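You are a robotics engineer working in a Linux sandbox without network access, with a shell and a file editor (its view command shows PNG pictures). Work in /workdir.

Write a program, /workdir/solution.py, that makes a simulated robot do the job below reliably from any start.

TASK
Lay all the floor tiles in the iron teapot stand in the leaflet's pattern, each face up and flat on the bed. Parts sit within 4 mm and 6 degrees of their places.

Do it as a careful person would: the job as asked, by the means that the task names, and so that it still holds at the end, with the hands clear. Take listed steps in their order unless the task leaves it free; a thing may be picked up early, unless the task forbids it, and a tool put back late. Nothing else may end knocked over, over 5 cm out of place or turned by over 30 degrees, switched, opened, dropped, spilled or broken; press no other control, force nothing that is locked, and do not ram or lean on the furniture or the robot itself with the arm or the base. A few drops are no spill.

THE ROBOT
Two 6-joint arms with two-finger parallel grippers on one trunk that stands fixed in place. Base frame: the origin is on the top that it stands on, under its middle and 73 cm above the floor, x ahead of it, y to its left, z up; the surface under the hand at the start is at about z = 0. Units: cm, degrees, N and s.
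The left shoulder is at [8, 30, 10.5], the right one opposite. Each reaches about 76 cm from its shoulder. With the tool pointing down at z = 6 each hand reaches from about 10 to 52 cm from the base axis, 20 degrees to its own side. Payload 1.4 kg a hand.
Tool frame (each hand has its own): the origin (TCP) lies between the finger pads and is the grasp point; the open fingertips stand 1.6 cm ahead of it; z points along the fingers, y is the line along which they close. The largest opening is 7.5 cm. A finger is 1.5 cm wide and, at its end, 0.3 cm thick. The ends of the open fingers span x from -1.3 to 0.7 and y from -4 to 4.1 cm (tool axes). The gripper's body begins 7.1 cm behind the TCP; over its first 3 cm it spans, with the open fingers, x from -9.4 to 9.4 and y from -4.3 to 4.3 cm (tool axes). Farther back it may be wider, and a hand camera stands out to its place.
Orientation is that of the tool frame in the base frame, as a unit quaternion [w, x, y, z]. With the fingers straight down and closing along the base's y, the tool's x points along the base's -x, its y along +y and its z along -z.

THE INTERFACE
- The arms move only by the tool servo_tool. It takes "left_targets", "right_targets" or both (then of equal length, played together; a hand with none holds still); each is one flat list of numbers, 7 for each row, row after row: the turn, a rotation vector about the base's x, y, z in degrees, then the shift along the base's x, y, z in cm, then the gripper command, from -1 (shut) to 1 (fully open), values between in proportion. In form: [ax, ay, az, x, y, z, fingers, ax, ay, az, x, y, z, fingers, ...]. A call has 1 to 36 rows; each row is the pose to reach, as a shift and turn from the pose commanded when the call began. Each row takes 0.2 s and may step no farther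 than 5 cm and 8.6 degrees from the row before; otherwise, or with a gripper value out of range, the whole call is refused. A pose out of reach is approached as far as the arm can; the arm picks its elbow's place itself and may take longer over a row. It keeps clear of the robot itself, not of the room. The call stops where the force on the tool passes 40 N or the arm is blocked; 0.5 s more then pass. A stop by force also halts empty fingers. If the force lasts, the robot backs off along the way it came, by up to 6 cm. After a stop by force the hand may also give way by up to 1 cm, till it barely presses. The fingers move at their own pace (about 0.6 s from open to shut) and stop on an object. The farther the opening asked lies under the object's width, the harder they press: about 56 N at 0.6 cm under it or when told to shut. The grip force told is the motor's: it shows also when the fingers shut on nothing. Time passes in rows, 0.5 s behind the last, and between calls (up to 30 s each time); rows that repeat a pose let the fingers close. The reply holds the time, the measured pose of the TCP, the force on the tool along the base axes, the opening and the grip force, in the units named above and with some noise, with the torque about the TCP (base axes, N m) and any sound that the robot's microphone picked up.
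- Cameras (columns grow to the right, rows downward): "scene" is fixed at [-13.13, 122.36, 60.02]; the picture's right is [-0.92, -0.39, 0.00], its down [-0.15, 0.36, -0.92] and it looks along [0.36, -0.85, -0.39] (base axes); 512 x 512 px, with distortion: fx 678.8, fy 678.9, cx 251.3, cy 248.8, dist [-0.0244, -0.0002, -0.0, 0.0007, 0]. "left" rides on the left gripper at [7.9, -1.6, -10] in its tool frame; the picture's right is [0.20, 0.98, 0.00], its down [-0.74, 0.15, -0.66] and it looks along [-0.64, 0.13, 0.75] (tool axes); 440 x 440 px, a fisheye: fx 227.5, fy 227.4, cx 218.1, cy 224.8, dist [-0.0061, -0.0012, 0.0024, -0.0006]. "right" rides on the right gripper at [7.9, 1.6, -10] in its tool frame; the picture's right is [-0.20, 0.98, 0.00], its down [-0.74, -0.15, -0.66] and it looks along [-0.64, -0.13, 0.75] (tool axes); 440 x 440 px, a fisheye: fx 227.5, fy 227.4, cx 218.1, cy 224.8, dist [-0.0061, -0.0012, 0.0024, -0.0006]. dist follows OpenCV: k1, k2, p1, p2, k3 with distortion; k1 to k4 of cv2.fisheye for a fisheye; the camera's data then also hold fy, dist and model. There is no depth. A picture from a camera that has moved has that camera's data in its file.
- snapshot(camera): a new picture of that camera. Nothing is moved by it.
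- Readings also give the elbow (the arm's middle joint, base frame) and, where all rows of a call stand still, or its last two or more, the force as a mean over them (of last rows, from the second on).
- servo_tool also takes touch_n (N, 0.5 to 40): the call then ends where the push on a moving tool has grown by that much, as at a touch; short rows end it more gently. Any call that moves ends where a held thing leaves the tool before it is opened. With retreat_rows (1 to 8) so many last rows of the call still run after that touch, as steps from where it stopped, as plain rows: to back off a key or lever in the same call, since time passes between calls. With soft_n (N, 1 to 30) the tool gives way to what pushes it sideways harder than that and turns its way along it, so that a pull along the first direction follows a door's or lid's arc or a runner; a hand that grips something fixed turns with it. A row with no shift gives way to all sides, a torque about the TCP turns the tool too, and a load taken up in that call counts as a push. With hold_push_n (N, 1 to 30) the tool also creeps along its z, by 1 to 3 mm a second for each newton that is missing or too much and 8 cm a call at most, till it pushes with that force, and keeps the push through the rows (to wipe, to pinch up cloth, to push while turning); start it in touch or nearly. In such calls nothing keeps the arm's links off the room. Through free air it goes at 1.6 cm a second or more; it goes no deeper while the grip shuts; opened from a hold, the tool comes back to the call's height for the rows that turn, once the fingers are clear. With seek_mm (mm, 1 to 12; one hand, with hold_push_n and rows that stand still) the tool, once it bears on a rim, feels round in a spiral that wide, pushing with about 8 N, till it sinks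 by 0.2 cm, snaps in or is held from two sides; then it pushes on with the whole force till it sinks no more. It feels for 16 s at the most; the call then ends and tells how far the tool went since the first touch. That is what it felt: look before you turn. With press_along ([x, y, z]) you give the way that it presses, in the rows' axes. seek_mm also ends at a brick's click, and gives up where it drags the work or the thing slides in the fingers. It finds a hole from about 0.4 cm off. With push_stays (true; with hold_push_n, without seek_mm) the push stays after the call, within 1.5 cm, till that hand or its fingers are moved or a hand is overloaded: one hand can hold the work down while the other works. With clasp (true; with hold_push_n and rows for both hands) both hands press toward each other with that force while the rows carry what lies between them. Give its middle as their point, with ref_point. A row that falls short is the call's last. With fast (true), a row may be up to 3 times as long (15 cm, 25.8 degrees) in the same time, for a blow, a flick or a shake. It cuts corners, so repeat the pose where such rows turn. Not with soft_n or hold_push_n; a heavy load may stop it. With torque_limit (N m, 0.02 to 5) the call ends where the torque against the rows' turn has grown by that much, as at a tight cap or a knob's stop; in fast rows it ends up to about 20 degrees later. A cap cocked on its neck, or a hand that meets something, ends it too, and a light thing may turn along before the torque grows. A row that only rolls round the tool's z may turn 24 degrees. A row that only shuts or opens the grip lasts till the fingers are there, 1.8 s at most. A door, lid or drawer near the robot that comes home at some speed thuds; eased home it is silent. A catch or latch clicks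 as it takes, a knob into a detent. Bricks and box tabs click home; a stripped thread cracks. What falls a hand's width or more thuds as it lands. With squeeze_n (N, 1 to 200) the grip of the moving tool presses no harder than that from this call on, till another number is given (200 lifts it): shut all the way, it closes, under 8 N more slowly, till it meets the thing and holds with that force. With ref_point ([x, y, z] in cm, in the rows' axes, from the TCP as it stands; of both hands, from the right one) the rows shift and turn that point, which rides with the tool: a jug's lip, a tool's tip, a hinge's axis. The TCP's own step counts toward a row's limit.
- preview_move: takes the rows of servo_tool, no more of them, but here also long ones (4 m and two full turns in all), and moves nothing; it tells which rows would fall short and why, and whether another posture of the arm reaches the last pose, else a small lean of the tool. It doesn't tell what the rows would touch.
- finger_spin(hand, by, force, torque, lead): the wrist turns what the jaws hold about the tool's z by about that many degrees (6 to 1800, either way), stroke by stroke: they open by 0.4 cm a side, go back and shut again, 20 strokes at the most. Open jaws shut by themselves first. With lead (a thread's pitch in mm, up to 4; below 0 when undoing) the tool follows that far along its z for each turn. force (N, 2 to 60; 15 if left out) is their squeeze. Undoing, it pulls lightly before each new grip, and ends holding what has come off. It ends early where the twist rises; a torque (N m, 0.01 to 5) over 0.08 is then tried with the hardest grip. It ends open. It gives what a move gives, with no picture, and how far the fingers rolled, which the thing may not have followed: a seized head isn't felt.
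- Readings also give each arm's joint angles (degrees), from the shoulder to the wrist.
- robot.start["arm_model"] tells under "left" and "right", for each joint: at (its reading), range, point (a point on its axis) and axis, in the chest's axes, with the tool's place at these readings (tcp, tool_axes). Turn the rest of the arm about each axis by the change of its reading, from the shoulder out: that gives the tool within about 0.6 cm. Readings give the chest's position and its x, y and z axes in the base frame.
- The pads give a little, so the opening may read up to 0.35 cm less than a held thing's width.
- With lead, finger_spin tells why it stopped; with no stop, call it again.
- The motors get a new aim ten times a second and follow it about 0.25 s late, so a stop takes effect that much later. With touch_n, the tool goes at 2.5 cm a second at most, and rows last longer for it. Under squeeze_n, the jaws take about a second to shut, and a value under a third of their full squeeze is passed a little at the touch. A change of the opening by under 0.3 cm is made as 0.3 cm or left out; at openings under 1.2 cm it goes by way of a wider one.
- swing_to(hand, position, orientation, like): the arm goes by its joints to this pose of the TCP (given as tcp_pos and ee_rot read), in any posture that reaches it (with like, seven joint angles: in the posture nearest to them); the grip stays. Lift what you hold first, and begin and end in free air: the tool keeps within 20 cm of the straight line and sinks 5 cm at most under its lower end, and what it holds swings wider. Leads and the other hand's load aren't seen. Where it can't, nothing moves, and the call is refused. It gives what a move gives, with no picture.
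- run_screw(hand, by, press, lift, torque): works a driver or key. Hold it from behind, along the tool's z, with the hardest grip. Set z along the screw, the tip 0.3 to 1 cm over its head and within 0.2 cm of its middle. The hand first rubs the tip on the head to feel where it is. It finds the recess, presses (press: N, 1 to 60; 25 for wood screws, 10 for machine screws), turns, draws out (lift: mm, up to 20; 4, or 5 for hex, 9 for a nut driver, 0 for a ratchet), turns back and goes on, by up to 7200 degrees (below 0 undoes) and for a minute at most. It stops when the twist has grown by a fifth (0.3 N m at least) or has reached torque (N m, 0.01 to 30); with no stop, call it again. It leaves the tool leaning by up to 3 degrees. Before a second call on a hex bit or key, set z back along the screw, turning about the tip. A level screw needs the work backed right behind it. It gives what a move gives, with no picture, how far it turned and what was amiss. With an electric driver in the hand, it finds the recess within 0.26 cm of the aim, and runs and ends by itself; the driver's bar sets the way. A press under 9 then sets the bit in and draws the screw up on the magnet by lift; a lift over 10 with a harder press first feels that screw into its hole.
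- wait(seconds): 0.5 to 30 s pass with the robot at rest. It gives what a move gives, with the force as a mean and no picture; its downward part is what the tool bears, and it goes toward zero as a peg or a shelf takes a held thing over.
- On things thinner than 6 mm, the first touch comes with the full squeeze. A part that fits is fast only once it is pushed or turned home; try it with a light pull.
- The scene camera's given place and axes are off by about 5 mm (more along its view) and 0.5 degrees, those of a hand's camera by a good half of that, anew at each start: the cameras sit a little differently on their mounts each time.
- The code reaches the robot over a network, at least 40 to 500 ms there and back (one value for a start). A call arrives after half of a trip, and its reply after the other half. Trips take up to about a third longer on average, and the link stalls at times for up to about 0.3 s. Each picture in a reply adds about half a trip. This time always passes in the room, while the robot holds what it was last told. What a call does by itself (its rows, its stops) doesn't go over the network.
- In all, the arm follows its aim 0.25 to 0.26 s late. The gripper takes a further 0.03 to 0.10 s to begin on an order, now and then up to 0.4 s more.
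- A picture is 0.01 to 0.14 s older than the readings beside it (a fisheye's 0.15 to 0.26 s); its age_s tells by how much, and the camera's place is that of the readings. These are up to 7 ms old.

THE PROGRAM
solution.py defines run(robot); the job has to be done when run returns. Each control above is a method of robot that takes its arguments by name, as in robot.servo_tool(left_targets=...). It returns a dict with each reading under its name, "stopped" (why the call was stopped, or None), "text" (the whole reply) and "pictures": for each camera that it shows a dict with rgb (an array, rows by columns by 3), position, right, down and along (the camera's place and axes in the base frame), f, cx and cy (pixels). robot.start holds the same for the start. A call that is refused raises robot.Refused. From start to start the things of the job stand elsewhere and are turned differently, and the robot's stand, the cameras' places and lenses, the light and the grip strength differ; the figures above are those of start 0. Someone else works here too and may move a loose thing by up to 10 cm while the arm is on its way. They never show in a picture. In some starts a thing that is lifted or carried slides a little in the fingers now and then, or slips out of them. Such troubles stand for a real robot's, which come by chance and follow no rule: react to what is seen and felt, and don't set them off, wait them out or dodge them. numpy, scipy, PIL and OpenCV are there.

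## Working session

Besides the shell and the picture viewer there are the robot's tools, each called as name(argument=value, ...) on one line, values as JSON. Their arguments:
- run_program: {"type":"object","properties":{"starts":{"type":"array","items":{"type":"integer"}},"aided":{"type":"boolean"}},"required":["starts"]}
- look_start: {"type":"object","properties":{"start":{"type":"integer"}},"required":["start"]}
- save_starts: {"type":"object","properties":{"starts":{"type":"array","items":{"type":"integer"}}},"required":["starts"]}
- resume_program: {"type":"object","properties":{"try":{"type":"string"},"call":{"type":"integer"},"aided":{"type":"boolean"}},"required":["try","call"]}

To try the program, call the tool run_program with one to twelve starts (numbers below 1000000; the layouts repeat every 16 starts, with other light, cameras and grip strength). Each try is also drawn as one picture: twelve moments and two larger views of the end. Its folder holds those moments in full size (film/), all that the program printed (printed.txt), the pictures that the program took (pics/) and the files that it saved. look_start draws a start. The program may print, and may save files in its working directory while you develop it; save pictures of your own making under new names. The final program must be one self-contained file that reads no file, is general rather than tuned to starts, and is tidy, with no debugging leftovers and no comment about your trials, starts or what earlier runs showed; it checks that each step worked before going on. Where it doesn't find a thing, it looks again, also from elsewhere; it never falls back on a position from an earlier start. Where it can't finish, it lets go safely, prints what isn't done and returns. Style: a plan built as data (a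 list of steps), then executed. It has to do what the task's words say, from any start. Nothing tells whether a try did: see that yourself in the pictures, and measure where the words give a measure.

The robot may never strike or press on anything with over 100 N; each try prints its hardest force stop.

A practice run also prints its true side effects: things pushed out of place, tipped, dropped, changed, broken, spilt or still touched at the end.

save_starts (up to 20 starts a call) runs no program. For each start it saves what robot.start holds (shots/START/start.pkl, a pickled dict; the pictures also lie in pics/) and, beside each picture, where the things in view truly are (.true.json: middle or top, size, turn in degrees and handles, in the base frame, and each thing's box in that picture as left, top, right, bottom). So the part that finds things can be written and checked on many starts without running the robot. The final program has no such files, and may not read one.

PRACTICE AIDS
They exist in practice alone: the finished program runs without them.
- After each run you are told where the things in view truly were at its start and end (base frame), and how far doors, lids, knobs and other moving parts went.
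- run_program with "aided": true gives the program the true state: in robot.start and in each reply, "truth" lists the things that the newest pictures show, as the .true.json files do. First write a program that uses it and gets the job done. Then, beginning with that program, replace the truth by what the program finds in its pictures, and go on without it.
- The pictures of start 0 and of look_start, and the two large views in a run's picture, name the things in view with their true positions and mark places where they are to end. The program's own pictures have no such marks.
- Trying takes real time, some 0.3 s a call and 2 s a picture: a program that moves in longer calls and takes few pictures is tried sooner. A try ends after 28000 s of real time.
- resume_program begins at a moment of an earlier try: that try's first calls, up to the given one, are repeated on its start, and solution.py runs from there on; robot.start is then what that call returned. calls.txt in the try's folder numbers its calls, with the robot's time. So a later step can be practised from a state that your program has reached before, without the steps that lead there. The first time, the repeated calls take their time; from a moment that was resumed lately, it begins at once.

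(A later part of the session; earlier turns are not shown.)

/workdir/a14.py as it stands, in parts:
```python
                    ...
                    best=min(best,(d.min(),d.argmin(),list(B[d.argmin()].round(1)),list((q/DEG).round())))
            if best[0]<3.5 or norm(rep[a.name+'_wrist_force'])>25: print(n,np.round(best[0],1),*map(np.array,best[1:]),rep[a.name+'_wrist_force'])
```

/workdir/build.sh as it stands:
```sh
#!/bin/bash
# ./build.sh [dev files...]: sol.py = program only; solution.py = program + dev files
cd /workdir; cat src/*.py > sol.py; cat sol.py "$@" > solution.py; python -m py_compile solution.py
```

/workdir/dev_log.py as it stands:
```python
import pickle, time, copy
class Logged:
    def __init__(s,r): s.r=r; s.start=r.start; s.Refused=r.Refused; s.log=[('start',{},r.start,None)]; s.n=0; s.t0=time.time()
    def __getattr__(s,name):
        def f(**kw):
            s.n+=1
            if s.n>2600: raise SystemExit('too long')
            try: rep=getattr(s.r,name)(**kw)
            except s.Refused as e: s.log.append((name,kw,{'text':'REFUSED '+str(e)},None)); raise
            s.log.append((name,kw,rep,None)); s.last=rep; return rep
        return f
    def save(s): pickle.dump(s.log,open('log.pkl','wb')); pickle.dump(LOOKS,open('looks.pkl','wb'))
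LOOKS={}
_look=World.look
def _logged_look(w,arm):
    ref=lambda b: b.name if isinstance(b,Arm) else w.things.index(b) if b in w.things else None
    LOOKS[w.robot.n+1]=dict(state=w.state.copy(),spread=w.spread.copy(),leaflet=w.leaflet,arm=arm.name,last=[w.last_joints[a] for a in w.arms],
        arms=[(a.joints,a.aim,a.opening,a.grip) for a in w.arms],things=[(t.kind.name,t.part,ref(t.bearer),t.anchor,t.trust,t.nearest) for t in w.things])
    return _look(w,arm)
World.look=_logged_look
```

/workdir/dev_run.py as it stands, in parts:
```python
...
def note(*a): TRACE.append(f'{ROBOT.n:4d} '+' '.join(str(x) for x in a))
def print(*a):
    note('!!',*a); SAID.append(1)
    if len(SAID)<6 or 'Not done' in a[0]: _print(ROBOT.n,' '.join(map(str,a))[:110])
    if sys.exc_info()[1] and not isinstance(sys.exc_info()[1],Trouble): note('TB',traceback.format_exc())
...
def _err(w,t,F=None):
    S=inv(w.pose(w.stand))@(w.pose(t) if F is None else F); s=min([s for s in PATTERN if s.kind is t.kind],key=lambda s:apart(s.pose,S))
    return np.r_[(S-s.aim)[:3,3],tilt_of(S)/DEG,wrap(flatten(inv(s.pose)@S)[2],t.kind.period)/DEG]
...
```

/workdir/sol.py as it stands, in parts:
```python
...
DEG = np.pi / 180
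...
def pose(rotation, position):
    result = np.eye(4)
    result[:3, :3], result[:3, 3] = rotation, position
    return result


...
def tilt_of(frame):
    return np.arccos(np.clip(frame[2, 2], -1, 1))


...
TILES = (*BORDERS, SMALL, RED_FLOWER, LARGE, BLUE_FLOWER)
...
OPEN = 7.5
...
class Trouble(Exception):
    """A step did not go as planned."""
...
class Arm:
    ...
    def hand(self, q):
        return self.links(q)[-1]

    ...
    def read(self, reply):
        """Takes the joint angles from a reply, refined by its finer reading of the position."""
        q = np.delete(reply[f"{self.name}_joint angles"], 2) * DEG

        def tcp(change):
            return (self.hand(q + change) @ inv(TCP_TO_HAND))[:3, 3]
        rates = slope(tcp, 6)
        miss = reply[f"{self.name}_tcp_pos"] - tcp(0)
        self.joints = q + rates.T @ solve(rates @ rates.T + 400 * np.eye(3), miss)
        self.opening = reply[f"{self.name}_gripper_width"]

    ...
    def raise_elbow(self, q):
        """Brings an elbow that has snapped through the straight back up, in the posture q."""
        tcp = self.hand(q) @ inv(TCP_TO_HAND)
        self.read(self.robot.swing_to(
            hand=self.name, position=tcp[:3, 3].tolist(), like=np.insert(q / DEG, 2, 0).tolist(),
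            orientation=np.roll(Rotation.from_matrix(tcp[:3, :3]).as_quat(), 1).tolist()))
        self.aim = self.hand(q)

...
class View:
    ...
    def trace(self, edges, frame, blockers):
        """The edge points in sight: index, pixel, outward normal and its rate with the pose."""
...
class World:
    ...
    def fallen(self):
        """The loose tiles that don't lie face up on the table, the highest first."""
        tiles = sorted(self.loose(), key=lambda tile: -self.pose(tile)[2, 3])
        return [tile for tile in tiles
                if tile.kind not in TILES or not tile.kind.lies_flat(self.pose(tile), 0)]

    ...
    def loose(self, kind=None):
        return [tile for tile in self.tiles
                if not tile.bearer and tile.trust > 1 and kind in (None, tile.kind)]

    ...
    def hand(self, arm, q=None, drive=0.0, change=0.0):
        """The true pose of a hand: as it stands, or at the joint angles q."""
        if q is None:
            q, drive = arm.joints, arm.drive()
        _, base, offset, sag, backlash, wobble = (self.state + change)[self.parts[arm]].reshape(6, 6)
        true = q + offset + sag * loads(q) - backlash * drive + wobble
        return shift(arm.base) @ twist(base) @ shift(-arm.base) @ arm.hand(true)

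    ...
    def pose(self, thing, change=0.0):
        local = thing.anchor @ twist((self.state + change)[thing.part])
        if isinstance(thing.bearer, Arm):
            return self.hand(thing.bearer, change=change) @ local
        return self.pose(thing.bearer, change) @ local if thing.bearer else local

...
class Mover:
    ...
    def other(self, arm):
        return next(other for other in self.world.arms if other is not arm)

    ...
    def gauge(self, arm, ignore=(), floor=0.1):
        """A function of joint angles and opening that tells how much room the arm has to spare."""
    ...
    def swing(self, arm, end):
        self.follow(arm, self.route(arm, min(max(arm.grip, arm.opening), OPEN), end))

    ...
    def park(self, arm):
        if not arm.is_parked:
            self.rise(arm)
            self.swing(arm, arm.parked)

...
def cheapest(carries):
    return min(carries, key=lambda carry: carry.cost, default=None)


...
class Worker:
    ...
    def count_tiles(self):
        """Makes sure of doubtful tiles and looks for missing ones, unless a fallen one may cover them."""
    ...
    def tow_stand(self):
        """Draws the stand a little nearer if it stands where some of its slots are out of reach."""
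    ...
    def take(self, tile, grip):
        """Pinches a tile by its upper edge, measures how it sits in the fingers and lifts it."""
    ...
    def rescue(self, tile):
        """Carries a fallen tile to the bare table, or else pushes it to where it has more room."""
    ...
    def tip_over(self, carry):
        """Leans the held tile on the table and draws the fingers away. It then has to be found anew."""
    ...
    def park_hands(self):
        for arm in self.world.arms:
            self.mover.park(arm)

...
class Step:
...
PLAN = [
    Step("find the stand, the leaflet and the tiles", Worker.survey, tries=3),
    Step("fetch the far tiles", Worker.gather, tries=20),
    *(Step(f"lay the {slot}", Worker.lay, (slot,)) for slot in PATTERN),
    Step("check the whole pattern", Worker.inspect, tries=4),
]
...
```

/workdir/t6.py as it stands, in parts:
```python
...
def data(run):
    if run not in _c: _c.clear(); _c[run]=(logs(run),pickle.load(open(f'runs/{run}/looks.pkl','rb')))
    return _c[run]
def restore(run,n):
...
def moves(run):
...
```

View /workdir/v/a.png

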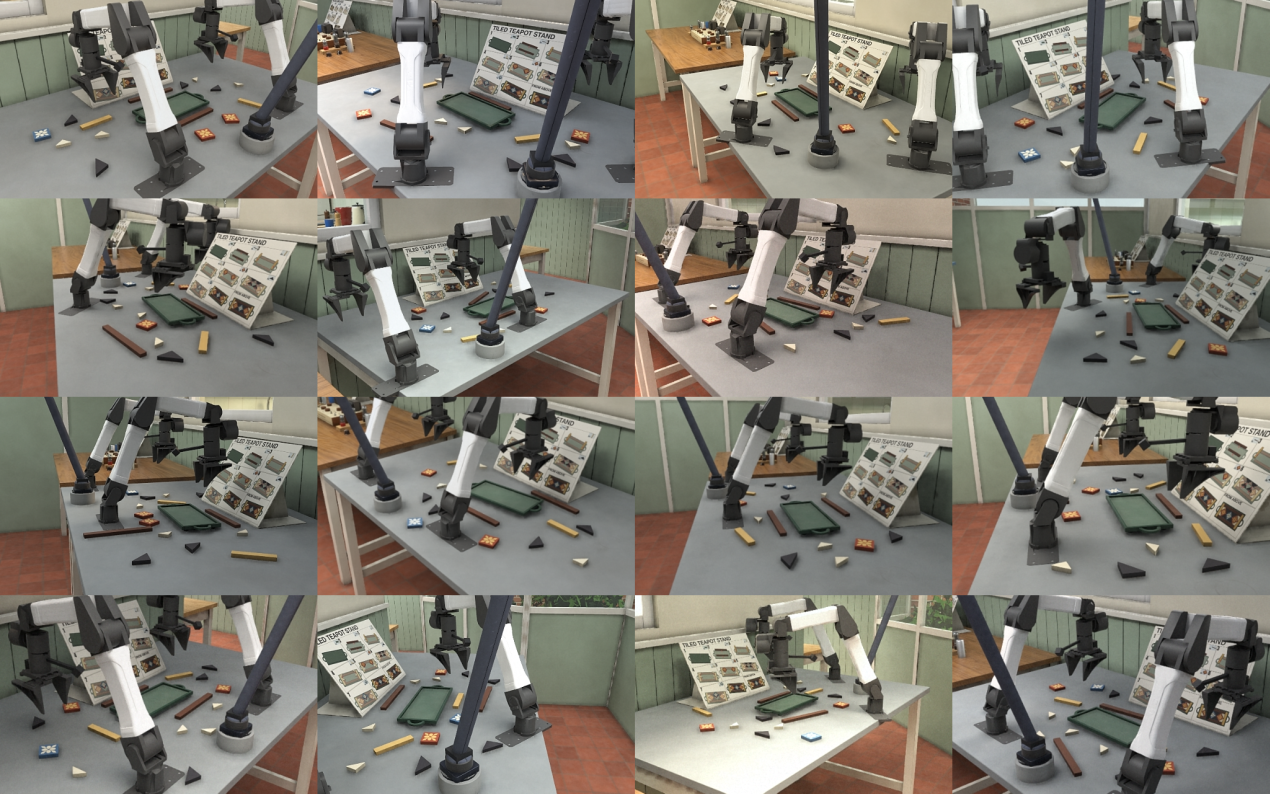

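```bash
cd /workdir && cat > dev_roll.py <<'E'
# overturn tiles on purpose, tow the stand, flip the elbow
_rng=np.random.default_rng(); DONE=set()
def once(f):
    def g(s,*a):
        if (f,a) in DONE: return
        DONE.add((f,a)); note('TEST',f.__name__,*[getattr(x,'name',x) for x in a]); return f(s,*a)
    return g
@once
def flip(s):
    for a,h in product(s.world.arms,(0,30,-30,60,-60)):
        q=np.array([h,55,30,20,90,0])*DEG; q2=q+np.array([0,15.9,-32.5,16.6,0,0])*DEG
        if min(s.mover.gauge(a)(x,OPEN) for x in (q,q2))>2:
            s.mover.park(s.mover.other(a)); s.mover.swing(a,q)
            a.raise_elbow(q2); note('flip',a.joints/DEG); a.adrift=True; raise Trouble('FORCED FLIP')
    note('no flip',s.mover.gauge(a)(q,OPEN))
@once
def tow(s,n):
    f=s.choose.out_of_reach
    def g(*a): del s.choose.out_of_reach; return [1]
    s.choose.out_of_reach=g; s.tow_stand()
@once
def overturn(s,kind):
    w=s.world; c=cheapest([c for c in map(s.choose.roll,[t for t in w.loose(kind) if w.pose(t)[0,3]>19]) if c])
    if not c: return note('no roll')
    s.take(c.tile,c.take); s.tip_over(c); s.count_tiles(); s.park_hands()
    if w.fallen:
        w.fallen[0].back*=-1; s.rescue(w.fallen[0])
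    raise Trouble('OVERTURNED')
PLAN[1:]=[Step('flip',flip,tries=3),Step('tow',tow,(0,),3),*(Step('over',overturn,(TILES[i],),4) for i in _rng.permutation(6)[:5]),
          *(replace(p,tries=4) for p in PLAN[2:5]),Step('tow',tow,(1,),3),replace(PLAN[5],tries=3)]
E
./build.sh dev_log.py dev_run.py dev_roll.py; cat t9.py | head -20; python3 t9.py 020_start86 2>&1 | tail -3 | cut -c1-300
```

```text
# replay the survey of logged runs through the present code
from t1 import *
class Replay:
    Refused=KeyError
    def __init__(s,run): s.L=logs(run); s.start=s.L[0][2]; s.P=[n for n,l in enumerate(s.L) if l[0]=='snapshot']
    def servo_tool(s,**k): return s.L[s.P[0]-1][2]
    def preview_move(s,**k): return {'text':''}
    def snapshot(s,**k): return s.L[s.P.pop(0)][2]
Worker.count_tiles=lambda s:None
def surveyed(run):
    k=Worker(Replay(run)); k.survey(); return k
if __name__=='__main__':
  for run in sys.argv[1:]:
    k=surveyed(run); w=k.world
    extra=Counter(t.kind.name for t in w.tiles)-Counter(s.kind.name for s in PATTERN)
    print(run,len(w.things),'missing',[q.name for q in w.missing()],'extra',dict(extra),'leaflet',None if w.leaflet is None else flatten(w.leaflet@shift(9.65*Y))/[1,1,DEG],[(t.kind.name[:5],flatten(w.pose(t))[:2].round(1).tolist(),t.trust) for t in w.tiles if t.trust<3 or t.kind.name in extra])
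    print('   trust',sum(t.trust for t in w.tiles),[w.state[w.parts[a][12:18]]/DEG for a in w.arms],round(time.process_time()))
020_start86 17 missing [] extra {'large triangle': 1} leaflet [ 61.94 -13.45 -92.07] [('large', [46.6, 14.0], 9), ('large', [5.7, 15.8], 5), ('large', [35.7, -42.3], 6), ('large', [52.1, -39.2], 3), ('large', [0.5, -37.1], 1)]
   trust 104 [array([-1.36, -0.09,  0.53,  2.19, -0.44,  1.2 ]), array([ 0.82, -0.06,  0.49, -0.94, -1.18, -2.3 ])] 111
```

run_program(starts=[96,99,100,101,102,103,109,111])

```text
start 96: the program ran to its end; ended at 972 s after 395 calls; force stops 0; side effects: none; picture: runs/021_start96/film.png
truly, at the start (base frame, cm): iron teapot stand middle [32.5, 5.0, 1.1], turned -90.0 degrees; long border tile middle [47.0, 3.3, 0.6], turned -95.0 degrees; long border tile middle [22.8, 4.3, 0.6], turned 91.0 degrees; short border tile middle [42.1, 31.9, 0.6], turned 90.0 degrees; short border tile middle [15.3, -22.4, 0.6], turned -167.0 degrees; small triangle tile middle [34.4, 34.1, 0.6], turned -115.0 degrees; small triangle tile middle [37.7, 45.8, 0.6], turned -105.0 degrees; small triangle tile middle [46.8, -23.1, 0.6], turned -51.0 degrees; small triangle tile middle [30.0, -33.7, 0.6], turned 24.0 degrees; large triangle tile middle [48.4, 37.7, 0.6], turned 133.0 degrees; large triangle tile middle [20.6, 42.1, 0.6], turned 152.0 degrees; large triangle tile middle [45.4, -14.9, 0.6], turned 143.0 degrees; large triangle tile middle [33.2, -23.1, 0.6], turned 99.0 degrees; flower tile middle [13.1, 8.7, 0.6], turned -108.0 degrees; flower tile middle [14.0, -6.2, 0.6], turned -127.0 degrees; flower tile middle [46.4, 49.3, 0.6], turned -11.0 degrees
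truly, at the end (base frame, cm): iron teapot stand middle [32.5, 5.0, 1.1], turned -90.0 degrees; long border tile middle [37.2, 5.0, 2.0], turned 90.0 degrees; long border tile middle [27.8, 5.0, 2.0], turned 90.0 degrees; short border tile middle [32.5, 17.0, 2.0], turned 0.0 degrees; short border tile middle [32.4, -7.0, 2.0], turned 180.0 degrees; small triangle tile middle [34.4, 34.1, 0.6], turned -115.0 degrees; small triangle tile middle [29.3, 49.6, 0.6], turned -119.0 degrees; small triangle tile middle [46.8, -23.1, 0.6], turned -51.0 degrees; small triangle tile middle [29.6, -33.0, 0.6], turned -31.0 degrees; large triangle tile middle [48.4, 37.7, 0.6], turned 133.0 degrees; large triangle tile middle [29.2, 41.6, 0.6], turned -121.0 degrees; large triangle tile middle [45.4, -14.9, 0.6], turned 143.0 degrees; large triangle tile middle [33.2, -23.1, 0.6], turned 99.0 degrees; flower tile middle [13.1, 8.7, 0.6], turned -108.0 degrees; flower tile middle [14.0, -6.2, 0.6], turned -127.0 degrees; flower tile middle [46.4, 49.3, 0.6], turned -11.0 degrees
61 flip: FORCED FLIP
145 over: OVERTURNED
154 over: a blue flower isn't to be seen where it lay
207 over: OVERTURNED
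real 1314 cpu 252

start 99: the program ran to its end; ended at 543 s after 231 calls; force stops 0; side effects: trivet red0 is still touched; picture: runs/021_start99/film.png
truly, at the start (base frame, cm): iron teapot stand middle [40.0, -14.8, 1.1], turned -39.0 degrees; long border tile middle [53.2, -10.4, 0.6], turned -45.0 degrees; long border tile middle [34.6, -39.3, 0.6], turned -163.0 degrees; short border tile middle [16.0, -18.0, 0.6], turned 153.0 degrees; short border tile middle [59.7, -42.5, 0.6], turned -153.0 degrees; small triangle tile middle [8.0, 5.4, 0.6], turned 70.0 degrees; small triangle tile middle [15.2, 2.6, 0.6], turned -27.0 degrees; small triangle tile middle [67.3, -35.1, 0.6], turned 128.0 degrees; small triangle tile middle [68.8, -46.5, 0.6], turned -110.0 degrees; large triangle tile middle [29.5, 6.5, 0.6], turned -132.0 degrees; large triangle tile middle [30.5, -26.0, 0.6], turned -88.0 degrees; large triangle tile middle [75.8, -22.0, 0.6], turned -39.0 degrees; large triangle tile middle [64.0, -28.0, 0.6], turned 12.0 degrees; flower tile middle [36.6, 17.2, 0.6], turned -44.0 degrees; flower tile middle [42.9, -49.6, 0.6], turned -128.0 degrees; flower tile middle [15.5, 15.7, 0.6], turned 22.0 degrees
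truly, at the end (base frame, cm): iron teapot stand middle [40.0, -14.8, 1.1], turned -39.0 degrees; long border tile middle [53.2, -10.4, 0.6], turned -45.0 degrees; long border tile middle [34.6, -39.3, 0.6], turned -163.0 degrees; short border tile middle [16.0, -18.0, 0.6], turned 153.0 degrees; short border tile middle [59.7, -42.5, 0.6], turned -153.0 degrees; small triangle tile middle [8.0, 5.4, 0.6], turned 70.0 degrees; small triangle tile middle [15.2, 2.6, 0.6], turned -27.0 degrees; small triangle tile middle [67.3, -35.1, 0.6], turned 128.0 degrees; small triangle tile middle [68.8, -46.5, 0.6], turned -110.0 degrees; large triangle tile middle [29.0, 6.6, 0.6], turned -133.0 degrees; large triangle tile middle [30.5, -26.0, 0.6], turned -88.0 degrees; large triangle tile middle [75.8, -22.0, 0.6], turned -39.0 degrees; large triangle tile middle [64.0, -28.0, 0.6], turned 12.0 degrees; flower tile middle [27.0, 21.4, 2.5], turned -88.0 degrees; flower tile middle [42.9, -49.6, 0.6], turned -128.0 degrees; flower tile middle [15.5, 15.7, 0.6], turned 22.0 degrees
57 flip: FORCED FLIP
146 over: min() iterable argument is empty
164 over: min() iterable argument is empty
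181 over: min() iterable argument is empty
198 over: min() iterable argument is empty
198 Not done: over; over; over; lay the long border at (0, 4.7); lay the long border at (0, -4.7); lay the short b
231 Not done: take the hands away
real 936 cpu 151

start 100: the program ran to its end; ended at 607 s after 277 calls; force stops 0; side effects: trivet red0 is still touched; picture: runs/021_start100/film.png
truly, at the start (base frame, cm): iron teapot stand middle [39.9, -21.1, 1.1], turned -45.0 degrees; long border tile middle [49.0, -15.6, 0.6], turned 139.0 degrees; long border tile middle [35.7, -49.0, 0.6], turned -29.0 degrees; short border tile middle [24.2, 10.5, 0.6], turned -170.0 degrees; short border tile middle [57.6, -41.3, 0.6], turned 100.0 degrees; small triangle tile middle [20.3, -27.3, 0.6], turned -173.0 degrees; small triangle tile middle [21.8, -0.5, 0.6], turned -156.0 degrees; small triangle tile middle [46.4, -46.8, 0.6], turned -70.0 degrees; small triangle tile middle [32.5, -31.0, 0.6], turned 88.0 degrees; large triangle tile middle [13.2, -22.9, 0.6], turned -153.0 degrees; large triangle tile middle [7.1, -10.4, 0.6], turned 20.0 degrees; large triangle tile middle [73.7, -32.4, 0.6], turned -28.0 degrees; large triangle tile middle [51.8, -51.9, 0.6], turned 12.0 degrees; flower tile middle [36.0, 8.8, 0.6], turned 115.0 degrees; flower tile middle [38.0, -37.5, 0.6], turned -14.0 degrees; flower tile middle [9.0, 3.2, 0.6], turned 147.0 degrees
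truly, at the end (base frame, cm): iron teapot stand middle [39.9, -21.1, 1.1], turned -45.0 degrees; long border tile middle [49.0, -15.6, 0.6], turned 139.0 degrees; long border tile middle [35.7, -49.0, 0.6], turned -29.0 degrees; short border tile middle [22.9, 10.0, 0.6], turned 179.0 degrees; short border tile middle [57.6, -41.3, 0.6], turned 100.0 degrees; small triangle tile middle [20.3, -27.3, 0.6], turned -173.0 degrees; small triangle tile middle [21.8, -0.5, 0.6], turned -156.0 degrees; small triangle tile middle [46.4, -46.8, 0.6], turned -70.0 degrees; small triangle tile middle [32.5, -31.0, 0.6], turned 88.0 degrees; large triangle tile middle [13.2, -22.9, 0.6], turned -153.0 degrees; large triangle tile middle [7.1, -10.4, 0.6], turned 20.0 degrees; large triangle tile middle [73.7, -32.4, 0.6], turned -28.0 degrees; large triangle tile middle [51.8, -51.9, 0.6], turned 12.0 degrees; flower tile middle [30.6, 14.6, 2.5], turned 29.0 degrees; flower tile middle [38.0, -37.5, 0.6], turned -14.0 degrees; flower tile middle [9.0, 3.2, 0.6], turned 147.0 degrees
57 flip: FORCED FLIP
126 over: OVERTURNED
194 over: min() iterable argument is empty
211 over: min() iterable argument is empty
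228 over: min() iterable argument is empty
246 Not done: over; over; over; lay the long border at (0, 4.7); lay the long border at (0, -4.7); lay the short b
277 Not done: take the hands away
real 970 cpu 138

start 101: the program ran to its end; ended at 487 s after 227 calls; force stops 0; side effects: trivet blue0 is still touched; picture: runs/021_start101/film.png
truly, at the start (base frame, cm): iron teapot stand middle [28.9, -34.5, 1.1], turned -88.0 degrees; long border tile middle [42.6, -39.0, 0.6], turned -70.0 degrees; long border tile middle [18.2, -25.3, 0.6], turned -92.0 degrees; short border tile middle [10.9, -4.2, 0.6], turned 69.0 degrees; short border tile middle [45.5, -72.2, 0.6], turned 91.0 degrees; small triangle tile middle [9.2, -15.5, 0.6], turned -132.0 degrees; small triangle tile middle [23.1, -57.6, 0.6], turned 104.0 degrees; small triangle tile middle [55.5, -65.3, 0.6], turned 104.0 degrees; large triangle tile middle [35.9, -10.9, 0.6], turned 129.0 degrees; large triangle tile middle [43.8, 0.1, 0.6], turned 7.0 degrees; large triangle tile middle [44.7, -54.3, 0.6], turned 14.0 degrees; large triangle tile middle [22.1, -69.8, 0.6], turned -107.0 degrees; flower tile middle [50.1, -6.8, 0.6], turned 92.0 degrees; flower tile middle [10.2, -45.8, 0.6], turned -79.0 degrees; flower tile middle [30.5, 3.4, 0.6], turned -60.0 degrees; tile leaflet middle [63.3, -33.2, 13.3], turned -89.0 degrees
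truly, at the end (base frame, cm): iron teapot stand middle [28.9, -34.5, 1.1], turned -88.0 degrees; long border tile middle [42.6, -39.0, 0.6], turned -70.0 degrees; long border tile middle [18.2, -25.3, 0.6], turned -92.0 degrees; short border tile middle [10.9, -4.2, 0.6], turned 69.0 degrees; short border tile middle [45.5, -72.2, 0.6], turned 91.0 degrees; small triangle tile middle [9.2, -15.5, 0.6], turned -132.0 degrees; small triangle tile middle [18.1, -4.7, 0.6], turned 116.0 degrees; small triangle tile middle [23.1, -57.6, 0.6], turned 104.0 degrees; small triangle tile middle [55.5, -65.3, 0.6], turned 104.0 degrees; large triangle tile middle [35.9, -10.9, 0.6], turned 129.0 degrees; large triangle tile middle [43.8, 0.1, 0.6], turned 7.0 degrees; large triangle tile middle [44.7, -54.3, 0.6], turned 14.0 degrees; large triangle tile middle [22.1, -69.8, 0.6], turned -107.0 degrees; flower tile middle [10.2, -45.8, 0.6], turned -79.0 degrees; flower tile middle [25.4, 14.9, 2.5], turned -30.0 degrees
56 flip: FORCED FLIP
86 over: a large triangle doesn't lie as it was last seen
141 over: a blue flower on its edge doesn't lie as it was last seen
163 over: min() iterable argument is empty
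180 over: min() iterable argument is empty
197 Not done: over; over; lay the long border at (0, 4.7); lay the long border at (0, -4.7); lay the short border 
227 Not done: take the hands away
real 912 cpu 178

start 102: the program ran to its end; ended at 706 s after 333 calls; force stops 0; side effects: trivet red1 is still touched; picture: runs/021_start102/film.png
truly, at the start (base frame, cm): iron teapot stand middle [32.5, -15.0, 1.1], turned -90.0 degrees; long border tile middle [45.2, -11.5, 0.6], turned -83.0 degrees; long border tile middle [21.1, -16.4, 0.6], turned -101.0 degrees; short border tile middle [28.0, 12.1, 0.6], turned 36.0 degrees; short border tile middle [56.0, -48.7, 0.6], turned 152.0 degrees; small triangle tile middle [16.5, 8.4, 0.6], turned 85.0 degrees; small triangle tile middle [40.0, 4.9, 0.6], turned 160.0 degrees; small triangle tile middle [42.2, -42.2, 0.6], turned 91.0 degrees; large triangle tile middle [47.2, 13.3, 0.6], turned -114.0 degrees; large triangle tile middle [6.6, 15.9, 0.6], turned 152.0 degrees; large triangle tile middle [52.0, -40.1, 0.6], turned 4.0 degrees; large triangle tile middle [35.4, -42.8, 0.6], turned -93.0 degrees; flower tile middle [9.5, -4.9, 0.6], turned -90.0 degrees; flower tile middle [44.2, -28.1, 0.6], turned -152.0 degrees; flower tile middle [39.1, 29.2, 0.6], turned -139.0 degrees; tile leaflet middle [62.1, -14.4, 13.3], turned -93.0 degrees
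truly, at the end (base frame, cm): iron teapot stand middle [32.7, -15.0, 1.1], turned -91.0 degrees; long border tile middle [45.2, -11.5, 0.6], turned -83.0 degrees; long border tile middle [21.4, -17.3, 0.6], turned -104.0 degrees; short border tile middle [28.3, 12.0, 0.6], turned 34.0 degrees; short border tile middle [56.0, -48.7, 0.6], turned 152.0 degrees; small triangle tile middle [16.5, 8.4, 0.6], turned 85.0 degrees; small triangle tile middle [35.6, 10.3, 0.6], turned 179.0 degrees; small triangle tile middle [42.5, -42.4, 0.6], turned 97.0 degrees; large triangle tile middle [47.2, 13.3, 0.6], turned -114.0 degrees; large triangle tile middle [6.6, 15.9, 0.6], turned 152.0 degrees; large triangle tile middle [52.0, -40.1, 0.6], turned 4.0 degrees; large triangle tile middle [34.8, -41.7, 0.6], turned -62.0 degrees; flower tile middle [9.5, -4.9, 0.6], turned -90.0 degrees; flower tile middle [22.1, -3.4, 3.2], turned -121.0 degrees; flower tile middle [39.1, 29.2, 0.6], turned -139.0 degrees; tile leaflet middle [62.1, -14.4, 13.3], turned -93.0 degrees
51 flip: FORCED FLIP
119 over: OVERTURNED
163 over: OVERTURNED
178 over: the left arm stopped: stopped in row 7 (left hand): the held thing left the tool; the commanded pose is 
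267 over: min() iterable argument is empty
303 Not done: over; over; lay the long border at (0, 4.7); lay the long border at (0, -4.7); lay the short border 
333 Not done: take the hands away
real 1052 cpu 172

start 103: the program ran to its end; ended at 492 s after 222 calls; force stops 0; side effects: trivet red0 is still touched; picture: runs/021_start103/film.png
truly, at the start (base frame, cm): iron teapot stand middle [39.9, -22.7, 1.1], turned -45.0 degrees; long border tile middle [45.3, -13.7, 0.6], turned -41.0 degrees; long border tile middle [37.1, -35.7, 0.6], turned -53.0 degrees; short border tile middle [10.4, -9.8, 0.6], turned 53.0 degrees; short border tile middle [60.4, -43.1, 0.6], turned -80.0 degrees; small triangle tile middle [30.1, -0.4, 0.6], turned 14.0 degrees; small triangle tile middle [19.0, -14.3, 0.6], turned 106.0 degrees; small triangle tile middle [55.0, -56.2, 0.6], turned 56.0 degrees; small triangle tile middle [35.3, -50.9, 0.6], turned 94.0 degrees; large triangle tile middle [32.2, 12.5, 0.6], turned 150.0 degrees; large triangle tile middle [23.1, -35.3, 0.6], turned -76.0 degrees; large triangle tile middle [48.2, -49.4, 0.6], turned 0.0 degrees; large triangle tile middle [45.8, -63.1, 0.6], turned 39.0 degrees; flower tile middle [23.9, -8.7, 0.6], turned -152.0 degrees; flower tile middle [69.8, -35.5, 0.6], turned -157.0 degrees; flower tile middle [12.0, 3.0, 0.6], turned 154.0 degrees
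truly, at the end (base frame, cm): iron teapot stand middle [39.9, -22.7, 1.1], turned -45.0 degrees; long border tile middle [45.3, -13.7, 0.6], turned -41.0 degrees; long border tile middle [37.1, -35.7, 0.6], turned -53.0 degrees; short border tile middle [10.4, -9.8, 0.6], turned 53.0 degrees; short border tile middle [60.4, -43.1, 0.6], turned -80.0 degrees; small triangle tile middle [30.1, -0.4, 0.6], turned 14.0 degrees; small triangle tile middle [19.0, -14.3, 0.6], turned 106.0 degrees; small triangle tile middle [55.0, -56.2, 0.6], turned 56.0 degrees; small triangle tile middle [35.3, -50.9, 0.6], turned 94.0 degrees; large triangle tile middle [32.2, 12.5, 0.6], turned 150.0 degrees; large triangle tile middle [23.1, -35.3, 0.6], turned -76.0 degrees; large triangle tile middle [48.2, -49.4, 0.6], turned 0.0 degrees; large triangle tile middle [45.8, -63.1, 0.6], turned 39.0 degrees; flower tile middle [29.1, -33.3, 2.5], turned 12.0 degrees; flower tile middle [69.8, -35.5, 0.6], turned -157.0 degrees; flower tile middle [12.0, 3.0, 0.6], turned 154.0 degrees
60 flip: FORCED FLIP
153 over: min() iterable argument is empty
166 over: min() iterable argument is empty
179 over: min() iterable argument is empty
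192 over: min() iterable argument is empty
192 Not done: over; over; over; over; over; lay the long border at (0, 4.7); lay the long border at (0, -4.7); lay
222 Not done: take the hands away
real 878 cpu 143

start 109: the program ran to its end; ended at 638 s after 321 calls; force stops 0; side effects: trivet red0 is still touched; picture: runs/021_start109/film.png
truly, at the start (base frame, cm): iron teapot stand middle [40.3, -15.6, 1.1], turned -47.0 degrees; long border tile middle [55.5, -8.9, 0.6], turned -45.0 degrees; long border tile middle [31.0, -35.6, 0.6], turned 128.0 degrees; short border tile middle [24.4, 5.3, 0.6], turned 89.0 degrees; short border tile middle [35.9, -26.4, 0.6], turned -48.0 degrees; small triangle tile middle [20.8, 17.4, 0.6], turned 71.0 degrees; small triangle tile middle [37.4, 7.3, 0.6], turned 97.0 degrees; small triangle tile middle [60.1, -32.6, 0.6], turned -159.0 degrees; small triangle tile middle [63.4, -22.8, 0.6], turned 63.0 degrees; large triangle tile middle [6.6, -15.7, 0.6], turned -103.0 degrees; large triangle tile middle [10.8, 3.2, 0.6], turned 137.0 degrees; large triangle tile middle [41.0, -49.6, 0.6], turned 60.0 degrees; large triangle tile middle [57.3, -46.3, 0.6], turned -42.0 degrees; flower tile middle [20.5, -4.5, 0.6], turned -43.0 degrees; flower tile middle [66.6, -38.7, 0.6], turned -43.0 degrees; flower tile middle [24.0, -18.0, 0.6], turned 21.0 degrees
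truly, at the end (base frame, cm): iron teapot stand middle [40.3, -15.6, 1.1], turned -47.0 degrees; long border tile middle [55.5, -8.9, 0.6], turned -45.0 degrees; long border tile middle [31.0, -35.6, 0.6], turned 128.0 degrees; short border tile middle [24.4, 5.3, 0.6], turned 89.0 degrees; short border tile middle [35.9, -26.4, 0.6], turned -48.0 degrees; small triangle tile middle [20.8, 17.4, 0.6], turned 71.0 degrees; small triangle tile middle [37.4, 7.3, 0.6], turned 97.0 degrees; small triangle tile middle [60.1, -32.6, 0.6], turned -159.0 degrees; small triangle tile middle [63.4, -22.8, 0.6], turned 63.0 degrees; large triangle tile middle [6.6, -15.7, 0.6], turned -103.0 degrees; large triangle tile middle [10.8, 3.2, 0.6], turned 137.0 degrees; large triangle tile middle [31.8, -43.4, 0.6], turned -57.0 degrees; large triangle tile middle [57.3, -46.3, 0.6], turned -42.0 degrees; flower tile middle [27.5, 15.8, 2.5], turned 116.0 degrees; flower tile middle [66.6, -38.7, 0.6], turned -43.0 degrees; flower tile middle [24.0, -18.0, 0.6], turned 21.0 degrees
67 flip: FORCED FLIP
135 over: OVERTURNED
211 over: a red flower on its edge doesn't lie as it was last seen
257 over: min() iterable argument is empty
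274 over: min() iterable argument is empty
291 Not done: over; over; over; over; lay the long border at (0, 4.7); lay the long border at (0, -4.7); lay the s
321 Not done: take the hands away
real 1001 cpu 185

start 111: the program ran to its end; ended at 458 s after 214 calls; force stops 0; side effects: trivet blue0 is still touched; picture: runs/021_start111/film.png
truly, at the start (base frame, cm): iron teapot stand middle [32.5, 5.0, 1.1], turned -90.0 degrees; long border tile middle [44.8, 10.3, 0.6], turned -82.0 degrees; long border tile middle [11.0, 0.7, 0.6], turned -112.0 degrees; short border tile middle [37.0, 32.3, 0.6], turned 105.0 degrees; short border tile middle [28.0, -15.2, 0.6], turned -11.0 degrees; small triangle tile middle [25.2, 26.2, 0.6], turned -126.0 degrees; small triangle tile middle [20.8, -4.4, 0.6], turned -132.0 degrees; small triangle tile middle [21.5, 11.7, 0.6], turned -20.0 degrees; large triangle tile middle [55.0, 25.4, 0.6], turned -147.0 degrees; large triangle tile middle [40.7, -25.5, 0.6], turned -37.0 degrees; large triangle tile middle [13.7, -18.3, 0.6], turned 34.0 degrees; flower tile middle [43.8, 47.7, 0.6], turned -8.0 degrees; flower tile middle [25.3, -22.9, 0.6], turned -138.0 degrees; flower tile middle [55.1, 35.6, 0.6], turned 125.0 degrees; tile leaflet middle [63.8, -3.5, 13.3], turned -89.0 degrees
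truly, at the end (base frame, cm): iron teapot stand middle [32.5, 5.0, 1.1], turned -90.0 degrees; long border tile middle [44.8, 10.3, 0.6], turned -82.0 degrees; long border tile middle [11.0, 0.7, 0.6], turned -112.0 degrees; short border tile middle [37.0, 32.3, 0.6], turned 105.0 degrees; short border tile middle [28.0, -15.2, 0.6], turned -11.0 degrees; small triangle tile middle [12.7, 16.5, 0.6], turned 76.0 degrees; small triangle tile middle [25.2, 26.2, 0.6], turned -126.0 degrees; small triangle tile middle [20.8, -4.4, 0.6], turned -132.0 degrees; small triangle tile middle [21.5, 11.7, 0.6], turned -20.0 degrees; large triangle tile middle [55.0, 25.4, 0.6], turned -147.0 degrees; large triangle tile middle [40.7, -25.5, 0.6], turned -37.0 degrees; large triangle tile middle [13.7, -18.3, 0.6], turned 34.0 degrees; flower tile middle [43.8, 47.7, 0.6], turned -8.0 degrees; flower tile middle [25.3, -22.9, 0.6], turned -138.0 degrees; flower tile middle [20.5, 2.7, 3.5], turned -163.0 degrees; tile leaflet middle [63.8, -3.5, 13.3], turned -89.0 degrees
70 flip: FORCED FLIP
154 over: min() iterable argument is empty
167 over: min() iterable argument is empty
178 over: min() iterable argument is empty
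189 over: min() iterable argument is empty
189 Not done: over; over; over; over; over; lay the long border at (0, 4.7); lay the long border at (0, -4.7); lay
214 Not done: take the hands away
real 873 cpu 158
```

```bash
cd /workdir && cat > rt.py <<'E'
import sys,re
for a in sys.argv[1:]:
    r,*lim=a.split(':'); lo,hi=(map(int,lim) if lim else (0,9999)); print('==',r); m=[]
    for l in open(f'runs/{r.replace("/","_start")}/trace.txt'):
        p=l.split()
        if not p or not p[0].isdigit() or not lo<=int(p[0])<=hi: continue
        if p[1]=='best_pose': m.append(l.split('merit ')[1][:4]); continue
        if p[1] in('TEST','!!','enter','tip_over','flip','no','draw','set_aside','nudge','search_near','push') or (p[1]=='take' and p[2][0]!='['):
            s=re.sub(r'(\.\d)\d+(?=[ \]].*\])|\.(?= )','\\1',' '.join(p)); s=re.sub(r'[\[\]]| triangle| border| flower| on its','',s)
            if p[1]=='tip_over': s=' '.join(s.split()[:4])+' q '+' '.join('%.0f'%float(x) for x in s.split(' q ')[1].split())
            if p[1]=='search_near' and not m: continue
            print(' '.join(s.split())[:100],*m); m=[]
            if 'min()' in l: break
E
python3 rt.py 021/96 021/100 021/101 021/102 021/109; grep -m1 -A22 "TB" runs/021_start99/trace.txt | tail -9
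```

```text
== 021/96
57 TEST flip
61 flip 59.7 53.8 30.3 20.4 90.5 -0.4
61 !! flip: FORCED FLIP
91 TEST tow 0 0.06 0.09 0.06 0.13
94 draw stand 31.9 5.3 91.3 -0.0 2.4 -0 from 31.7 15.3 1.6
106 TEST overturn large
106 take large 19.1 42.0 153.42 left 180 0
117 tip_over 26.4 42.3 q -72 29 126 57 25 -39
145 !! over: OVERTURNED
150 TEST overturn red
150 no roll
150 TEST overturn short
150 no roll
150 TEST overturn blue
150 take blue 44.7 50.0 80.25 left 270 43
154 !! over: a blue isn't to be seen where it lay
162 TEST overturn small
162 take small 30.4 -33.5 25.41 right 0 0
174 tip_over 29.6 -33.7 q -48 26 122 61 30 -31
207 !! over: OVERTURNED
212 take long 22.2 4.3 92.06 left 180 0
252 take long 46.5 4.0 86.65 left 0 0
296 take short 40.8 32.5 91.49 left 0 0
334 TEST tow 1
337 draw stand 31.9 5.3 91.5 -0.0 2.4 0 from 31.6 15.3 1.6
350 take short 15.4 -22.5 14.14 right 0 -12
== 021/100
51 TEST flip
57 flip 59.6 52.8 32.6 18.9 90.4 -0.4
57 !! flip: FORCED FLIP
68 TEST tow 0
71 draw stand 39.6 -20.7 135.4 -1.7 1.7 -0 from 32.4 -13.7 1.6
83 TEST overturn short
83 take short 23.6 10.7 10.95 left 0 0
96 tip_over 22.5 10.9 q 6 10 152 4 21 14
126 !! over: OVERTURNED
131 TEST overturn blue
131 no roll
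131 TEST overturn red
131 take red 35.4 9.0 25.54 left 180 -35
146 tip_over 33.8 12.2 q 20 -11 146 -1 61 -28
175 enter red edge 33.1 13.4 29.76 z -0.0 tilt 10 back -1 0.368 0.083 0.49 0.03 1.06
177 take red edge 33.1 13.4 29.76 left 180 -25
188 tip_over 32.3 12.8 q 68 -0 150 0 139 -53
194 !! over: min() iterable argument is empty
== 021/101
51 TEST flip
56 flip 29.8 53.6 30.8 20.3 89.8 0.3
56 !! flip: FORCED FLIP
67 TEST tow 0
70 draw stand 29.4 -33.9 93.2 -0.1 2.4 -0 from 28.8 -23.8 1.6
82 TEST overturn large
82 take large 36.4 -9.7 -5.2 right 0 0
86 !! over: a large doesn't lie as it was last seen
91 TEST overturn short
91 no roll
91 TEST overturn long
91 no roll
91 TEST overturn blue
91 take blue 30.5 4.0 31.23 right 270 -35
105 tip_over 28.8 3.2 q 53 1 138 -8 86 -4
135 enter blue edge 27.9 1.2 -29.63 z 0.1 tilt 15 back 1 0.030 0.213 0.22 0.01 1.06
137 take blue edge 27.9 1.2 -29.63 right 0 0
141 !! over: a blue edge doesn't lie as it was last seen
146 take blue edge 28.4 2.3 -30.03 left 0 0
157 tip_over 27.3 2.8 q 78 -6 149 -4 122 -53
163 !! over: min() iterable argument is empty
== 021/102
48 TEST flip
51 flip -30.0 53.5 31.5 19.5 89.7 0.6
51 !! flip: FORCED FLIP
62 TEST tow 0
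65 draw stand 32.3 -14.4 91.1 0.0 -2.4 0 from 32.5 -24.5 1.6
77 TEST overturn small
77 take small 39.4 5.5 160.57 left 180 0
90 tip_over 35 11.8 q 4 27 118 27 27 5
119 !! over: OVERTURNED
124 TEST overturn large
124 take large 35.8 -42.2 -92.42 right 0 0
135 tip_over 33.9 -41.8 q -60 24 131 22 20 6
163 !! over: OVERTURNED
168 TEST overturn short
168 take short 27.3 12.5 36.97 left 0 12
178 !! over: the left arm stopped: stopped in row 7 (left hand): the held thing left the tool; the c
206 TEST overturn red
206 take red 44.3 -27.3 28.75 right 270 35
220 tip_over 38.8 -38.3 q -45 32 110 56 43 71
246 enter red edge 39.2 -40.3 -27.93 z -0.0 tilt 1 back 1 0.064 0.346 0.31 0.00 1.03
248 take red edge 39.2 -40.3 -27.93 right 0 0
261 tip_over 39.8 -33.9 q -37 5 137 12 47 36
267 !! over: min() iterable argument is empty
== 021/109
61 TEST flip
67 flip 60.3 53.7 31.0 20 90.1 0.4
67 !! flip: FORCED FLIP
81 TEST tow 0
84 draw stand 39.4 -16.3 131.8 -1.6 1.8 -0 from 32.7 -8.8 1.6
96 TEST overturn large
96 take large 39.2 -50.4 59.23 right 0 0
107 tip_over 28.9 -44.9 q -69 32 119 54 22 -29
135 !! over: OVERTURNED
140 TEST overturn red
140 take red 19.9 -4.7 45.99 left 0 -35
154 tip_over 18.8 -2.3 q 70 -12 149 -6 96 10
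184 enter red edge 18.0 -0.6 -150.02 z 0.1 tilt 14 back -1 0.051 0.004 0.26 0.02 1.05
207 take red edge 18.0 -0.6 -150.02 right 180 0
211 !! over: a red edge doesn't lie as it was last seen
238 take red edge 18.6 -1.5 -152.99 left 180 0
251 tip_over 19.8 -4.1 q 83 -9 154 -12 106 -70
257 !! over: min() iterable argument is empty
           ~~~~~~~~~~~~~^^^^^^^
  File "solution.py", line 2396, in g
    r=f(s,*a,**k)
  File "solution.py", line 2274, in tip_over
    mover.alight(arm, self.hand_for(tile, carry.goal))
    ~~~~~~~~~~~~^^^^^^^^^^^^^^^^^^^^^^^^^^^^^^^^^^^^^^
  File "solution.py", line 1505, in alight
    self.sink(arm, 2.2)
    ~~~~~~~~~^^^^^^^^^^
```

```bash
cd /workdir && sed -i 's/if s.kind is t.kind\],key/if s.kind is t.kind.proper],key/' dev_run.py && sed -i 's/^KINDS=.*/KINDS={k.name:k for k in (STAND,*TILES,*(o for t in TILES for o in list(t.overturned())[::-1]))}/' t6.py && cat > a27.py <<'E'
# true hand pose per call
from t6 import *
for a in sys.argv[1:]:
    r,lo,hi=a.split(':'); run=r.replace('/','_start'); L,K=data(run); M=moves(run); k,w,v=restore(run,max(n for n in K if n<=int(lo))); print(r)
    for n in range(int(lo),int(hi)+1):
        if n in M:
            A,c,q,rep=M[n]; A=[x for x in w.arms if x.name==A.name][0]; H=w.hand(A,q); C=w.hand(A,c)
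            print(n,'at',H[:3,3],'lean %.1f/%.1f'%(tilt_of(H)/DEG,tilt_of(C)/DEG),'cmd-at',(C-H)[:3,3].round(1),'open',rep[A.name+'_gripper_width'],'F',rep[A.name+'_wrist_force'])
E
python3 a27.py 021/96:95:103 021/96:119:131 021/100:98:110 021/102:92:104
```

```text
021/96
95 at [32.29 15.23  3.46] lean 3.3/3.6 cmd-at [-0.1 -0.1 -0.2] open 0.0 F [2.0, 0.4, 1.2]
96 at [32.11 15.23  3.07] lean 3.2/3.6 cmd-at [ 0.1 -0.1  0.2] open 0.0 F [-1.0, 0.1, -1.0]
97 at [31.73 15.39  1.59] lean 0.2/1.7 cmd-at [-0.2  0.1 -0.9] open 0.0 F [-2.7, 1.2, 4.0]
98 at [31.72 15.38  1.59] lean 0.2/1.5 cmd-at [-0.2  0.1 -0.8] open 0.0 F [-3.3, 2.0, 4.4]
99 at [31.75 15.42  1.66] lean 0.2/0.4 cmd-at [ 0.  -0.1  0.1] open 0.0 F [-0.9, 0.0, 1.8]
100 at [31.89 17.05  1.68] lean 1.8/0.9 cmd-at [-0.2  1.  -0. ] open 0.0 F [2.8, -4.1, 2.6]
101 at [32.19 16.81  2.8 ] lean 3.7/5.0 cmd-at [0.1 0.  0.7] open 0.0 F [3.1, -1.7, -0.8]
102 at [31.57 17.04  4.9 ] lean 2.0/2.8 cmd-at [ 0.4 -0.2  0.9] open 0.0 F [-0.7, 0.0, -1.9]
021/96
119 at [25.44 42.5   5.45] lean 70.4/71.6 cmd-at [0.4 0.2 0.6] open 3.37 F [1.3, -3.6, -0.7]
120 at [25.78 43.53  3.18] lean 69.5/70.7 cmd-at [ 0.2 -0.3  0.1] open 3.37 F [-0.7, -0.4, 1.2]
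121 at [25.78 43.27  2.73] lean 69.8/70.7 cmd-at [0.2 0.  0.5] open 3.37 F [0.3, -2.2, -0.3]
122 at [25.79 42.64  1.87] lean 72.2/72.2 cmd-at [-0.1 -0.3 -0.5] open 3.37 F [-1.0, -4.2, 7.0]
123 at [25.78 42.64  1.87] lean 72.3/72.2 cmd-at [-0.  -0.3 -0.5] open 3.37 F [-0.9, -3.0, 5.7]
124 at [25.81 42.64  1.95] lean 72.4/72.2 cmd-at [0.  0.  0.1] open 3.37 F [-0.3, -1.4, 2.5]
125 at [25.91 42.67  2.33] lean 73.0/72.2 cmd-at [-0.1 -0.  -0.3] open 4.06 F [-0.3, -1.5, 0.2]
126 at [23.26 44.52  2.97] lean 72.9/73.2 cmd-at [-0.5 -0.1 -0.2] open 4.06 F [3.1, -2.9, 3.2]
127 at [22.9  44.26  9.2 ] lean 73.8/73.2 cmd-at [-0.2  0.2  0.5] open 4.06 F [0.9, -0.1, -2.8]
129 at [28.79 43.42  8.25] lean 0.8/0.3 cmd-at [0.4 0.4 0.1] open 4.06 F [-3.2, -2.1, -1.0]
130 at [28.77 43.47  8.24] lean 0.5/0.3 cmd-at [0.4 0.4 0.1] open 7.49 F [-3.8, -2.5, -1.3]
021/100
98 at [22.85 11.71  5.17] lean 67.4/69.2 cmd-at [-0.1 -0.   0.4] open 2.07 F [0.6, -1.0, 2.0]
99 at [23.46 11.64  2.41] lean 68.1/69.6 cmd-at [-0.2  0.   0.3] open 2.07 F [0.2, 0.6, 1.6]
100 at [23.19 11.71  2.13] lean 68.4/69.6 cmd-at [ 0.1 -0.1  0.6] open 2.07 F [0.6, 0.9, -1.0]
101 at [22.48 11.63  1.22] lean 69.7/69.0 cmd-at [-0.1  0.1 -0.2] open 2.07 F [-0.4, 0.1, 3.7]
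102 at [22.46 11.64  1.22] lean 69.9/69.0 cmd-at [-0.1  0.1 -0.3] open 2.07 F [-1.6, -1.7, 4.0]
103 at [22.44 11.62  1.21] lean 69.9/69.0 cmd-at [-0.1  0.1 -0.4] open 2.07 F [-0.7, -1.3, 3.4]
104 at [22.43 11.61  1.21] lean 69.9/69.0 cmd-at [-0.2  0.1 -0.4] open 2.07 F [-1.4, -1.1, 4.4]
105 at [22.44 11.6   1.26] lean 70.0/70.1 cmd-at [ 0.1 -0.   0.2] open 2.07 F [0.9, -1.0, 0.9]
106 at [22.45 11.51  1.58] lean 71.0/70.1 cmd-at [ 0.1  0.1 -0.1] open 2.75 F [0.5, 0.0, 1.0]
107 at [22.45 14.95  2.09] lean 71.4/70.9 cmd-at [ 0.2  0.2 -0.1] open 2.77 F [-2.7, -4.2, 1.4]
108 at [22.22 14.95  8.62] lean 71.7/70.9 cmd-at [0.4 0.2 0.3] open 2.77 F [0.4, -0.4, -1.6]
110 at [24.1   8.56  8.3 ] lean 0.9/0.7 cmd-at [ 0.2 -0.1  0.2] open 2.77 F [-2.2, 4.5, -2.0]
021/102
92 at [34.99 12.59  4.82] lean 61.0/62.7 cmd-at [-0.  -0.   0.9] open 2.32 F [4.7, -0.6, -1.4]
93 at [35.58 12.6   3.33] lean 61.6/62.9 cmd-at [-0.2 -0.  -0.3] open 2.32 F [1.3, -0.1, 1.8]
94 at [35.27 12.68  2.62] lean 62.1/62.9 cmd-at [ 0.1 -0.1  0.4] open 2.32 F [-1.2, 0.4, -0.2]
95 at [34.82 12.61  1.27] lean 62.6/62.6 cmd-at [-0.2 -0.  -0.6] open 2.32 F [-1.9, 1.2, 3.7]
96 at [34.79 12.59  1.27] lean 63.0/62.6 cmd-at [-0.2  0.  -0.7] open 2.32 F [-2.8, 0.9, 3.9]
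97 at [34.79 12.59  1.27] lean 63.1/62.6 cmd-at [-0.2  0.  -0.8] open 2.32 F [-1.8, 0.5, 3.9]
98 at [34.79 12.59  1.35] lean 63.2/63.2 cmd-at [ 0.1 -0.   0.1] open 2.32 F [-0.8, -0.5, -0.3]
99 at [34.78 12.45  1.67] lean 64.1/63.2 cmd-at [ 0.1  0.1 -0.2] open 2.96 F [-1.0, -0.3, 1.5]
100 at [34.69 15.86  2.17] lean 64.3/64.1 cmd-at [ 0.2  0.3 -0.3] open 3.0 F [-3.4, -2.3, 1.4]
101 at [34.55 15.9   7.98] lean 64.4/64.1 cmd-at [0.3 0.2 0.8] open 3.0 F [-0.7, -0.7, -2.0]
103 at [37.4  10.16  8.66] lean 1.2/0.3 cmd-at [ 0.   0.1 -0.3] open 3.0 F [-6.5, 3.3, -2.2]
104 at [37.44 10.17  8.69] lean 1.4/0.3 cmd-at [-0.   0.1 -0.3] open 7.44 F [0.2, 0.3, 0.3]
```

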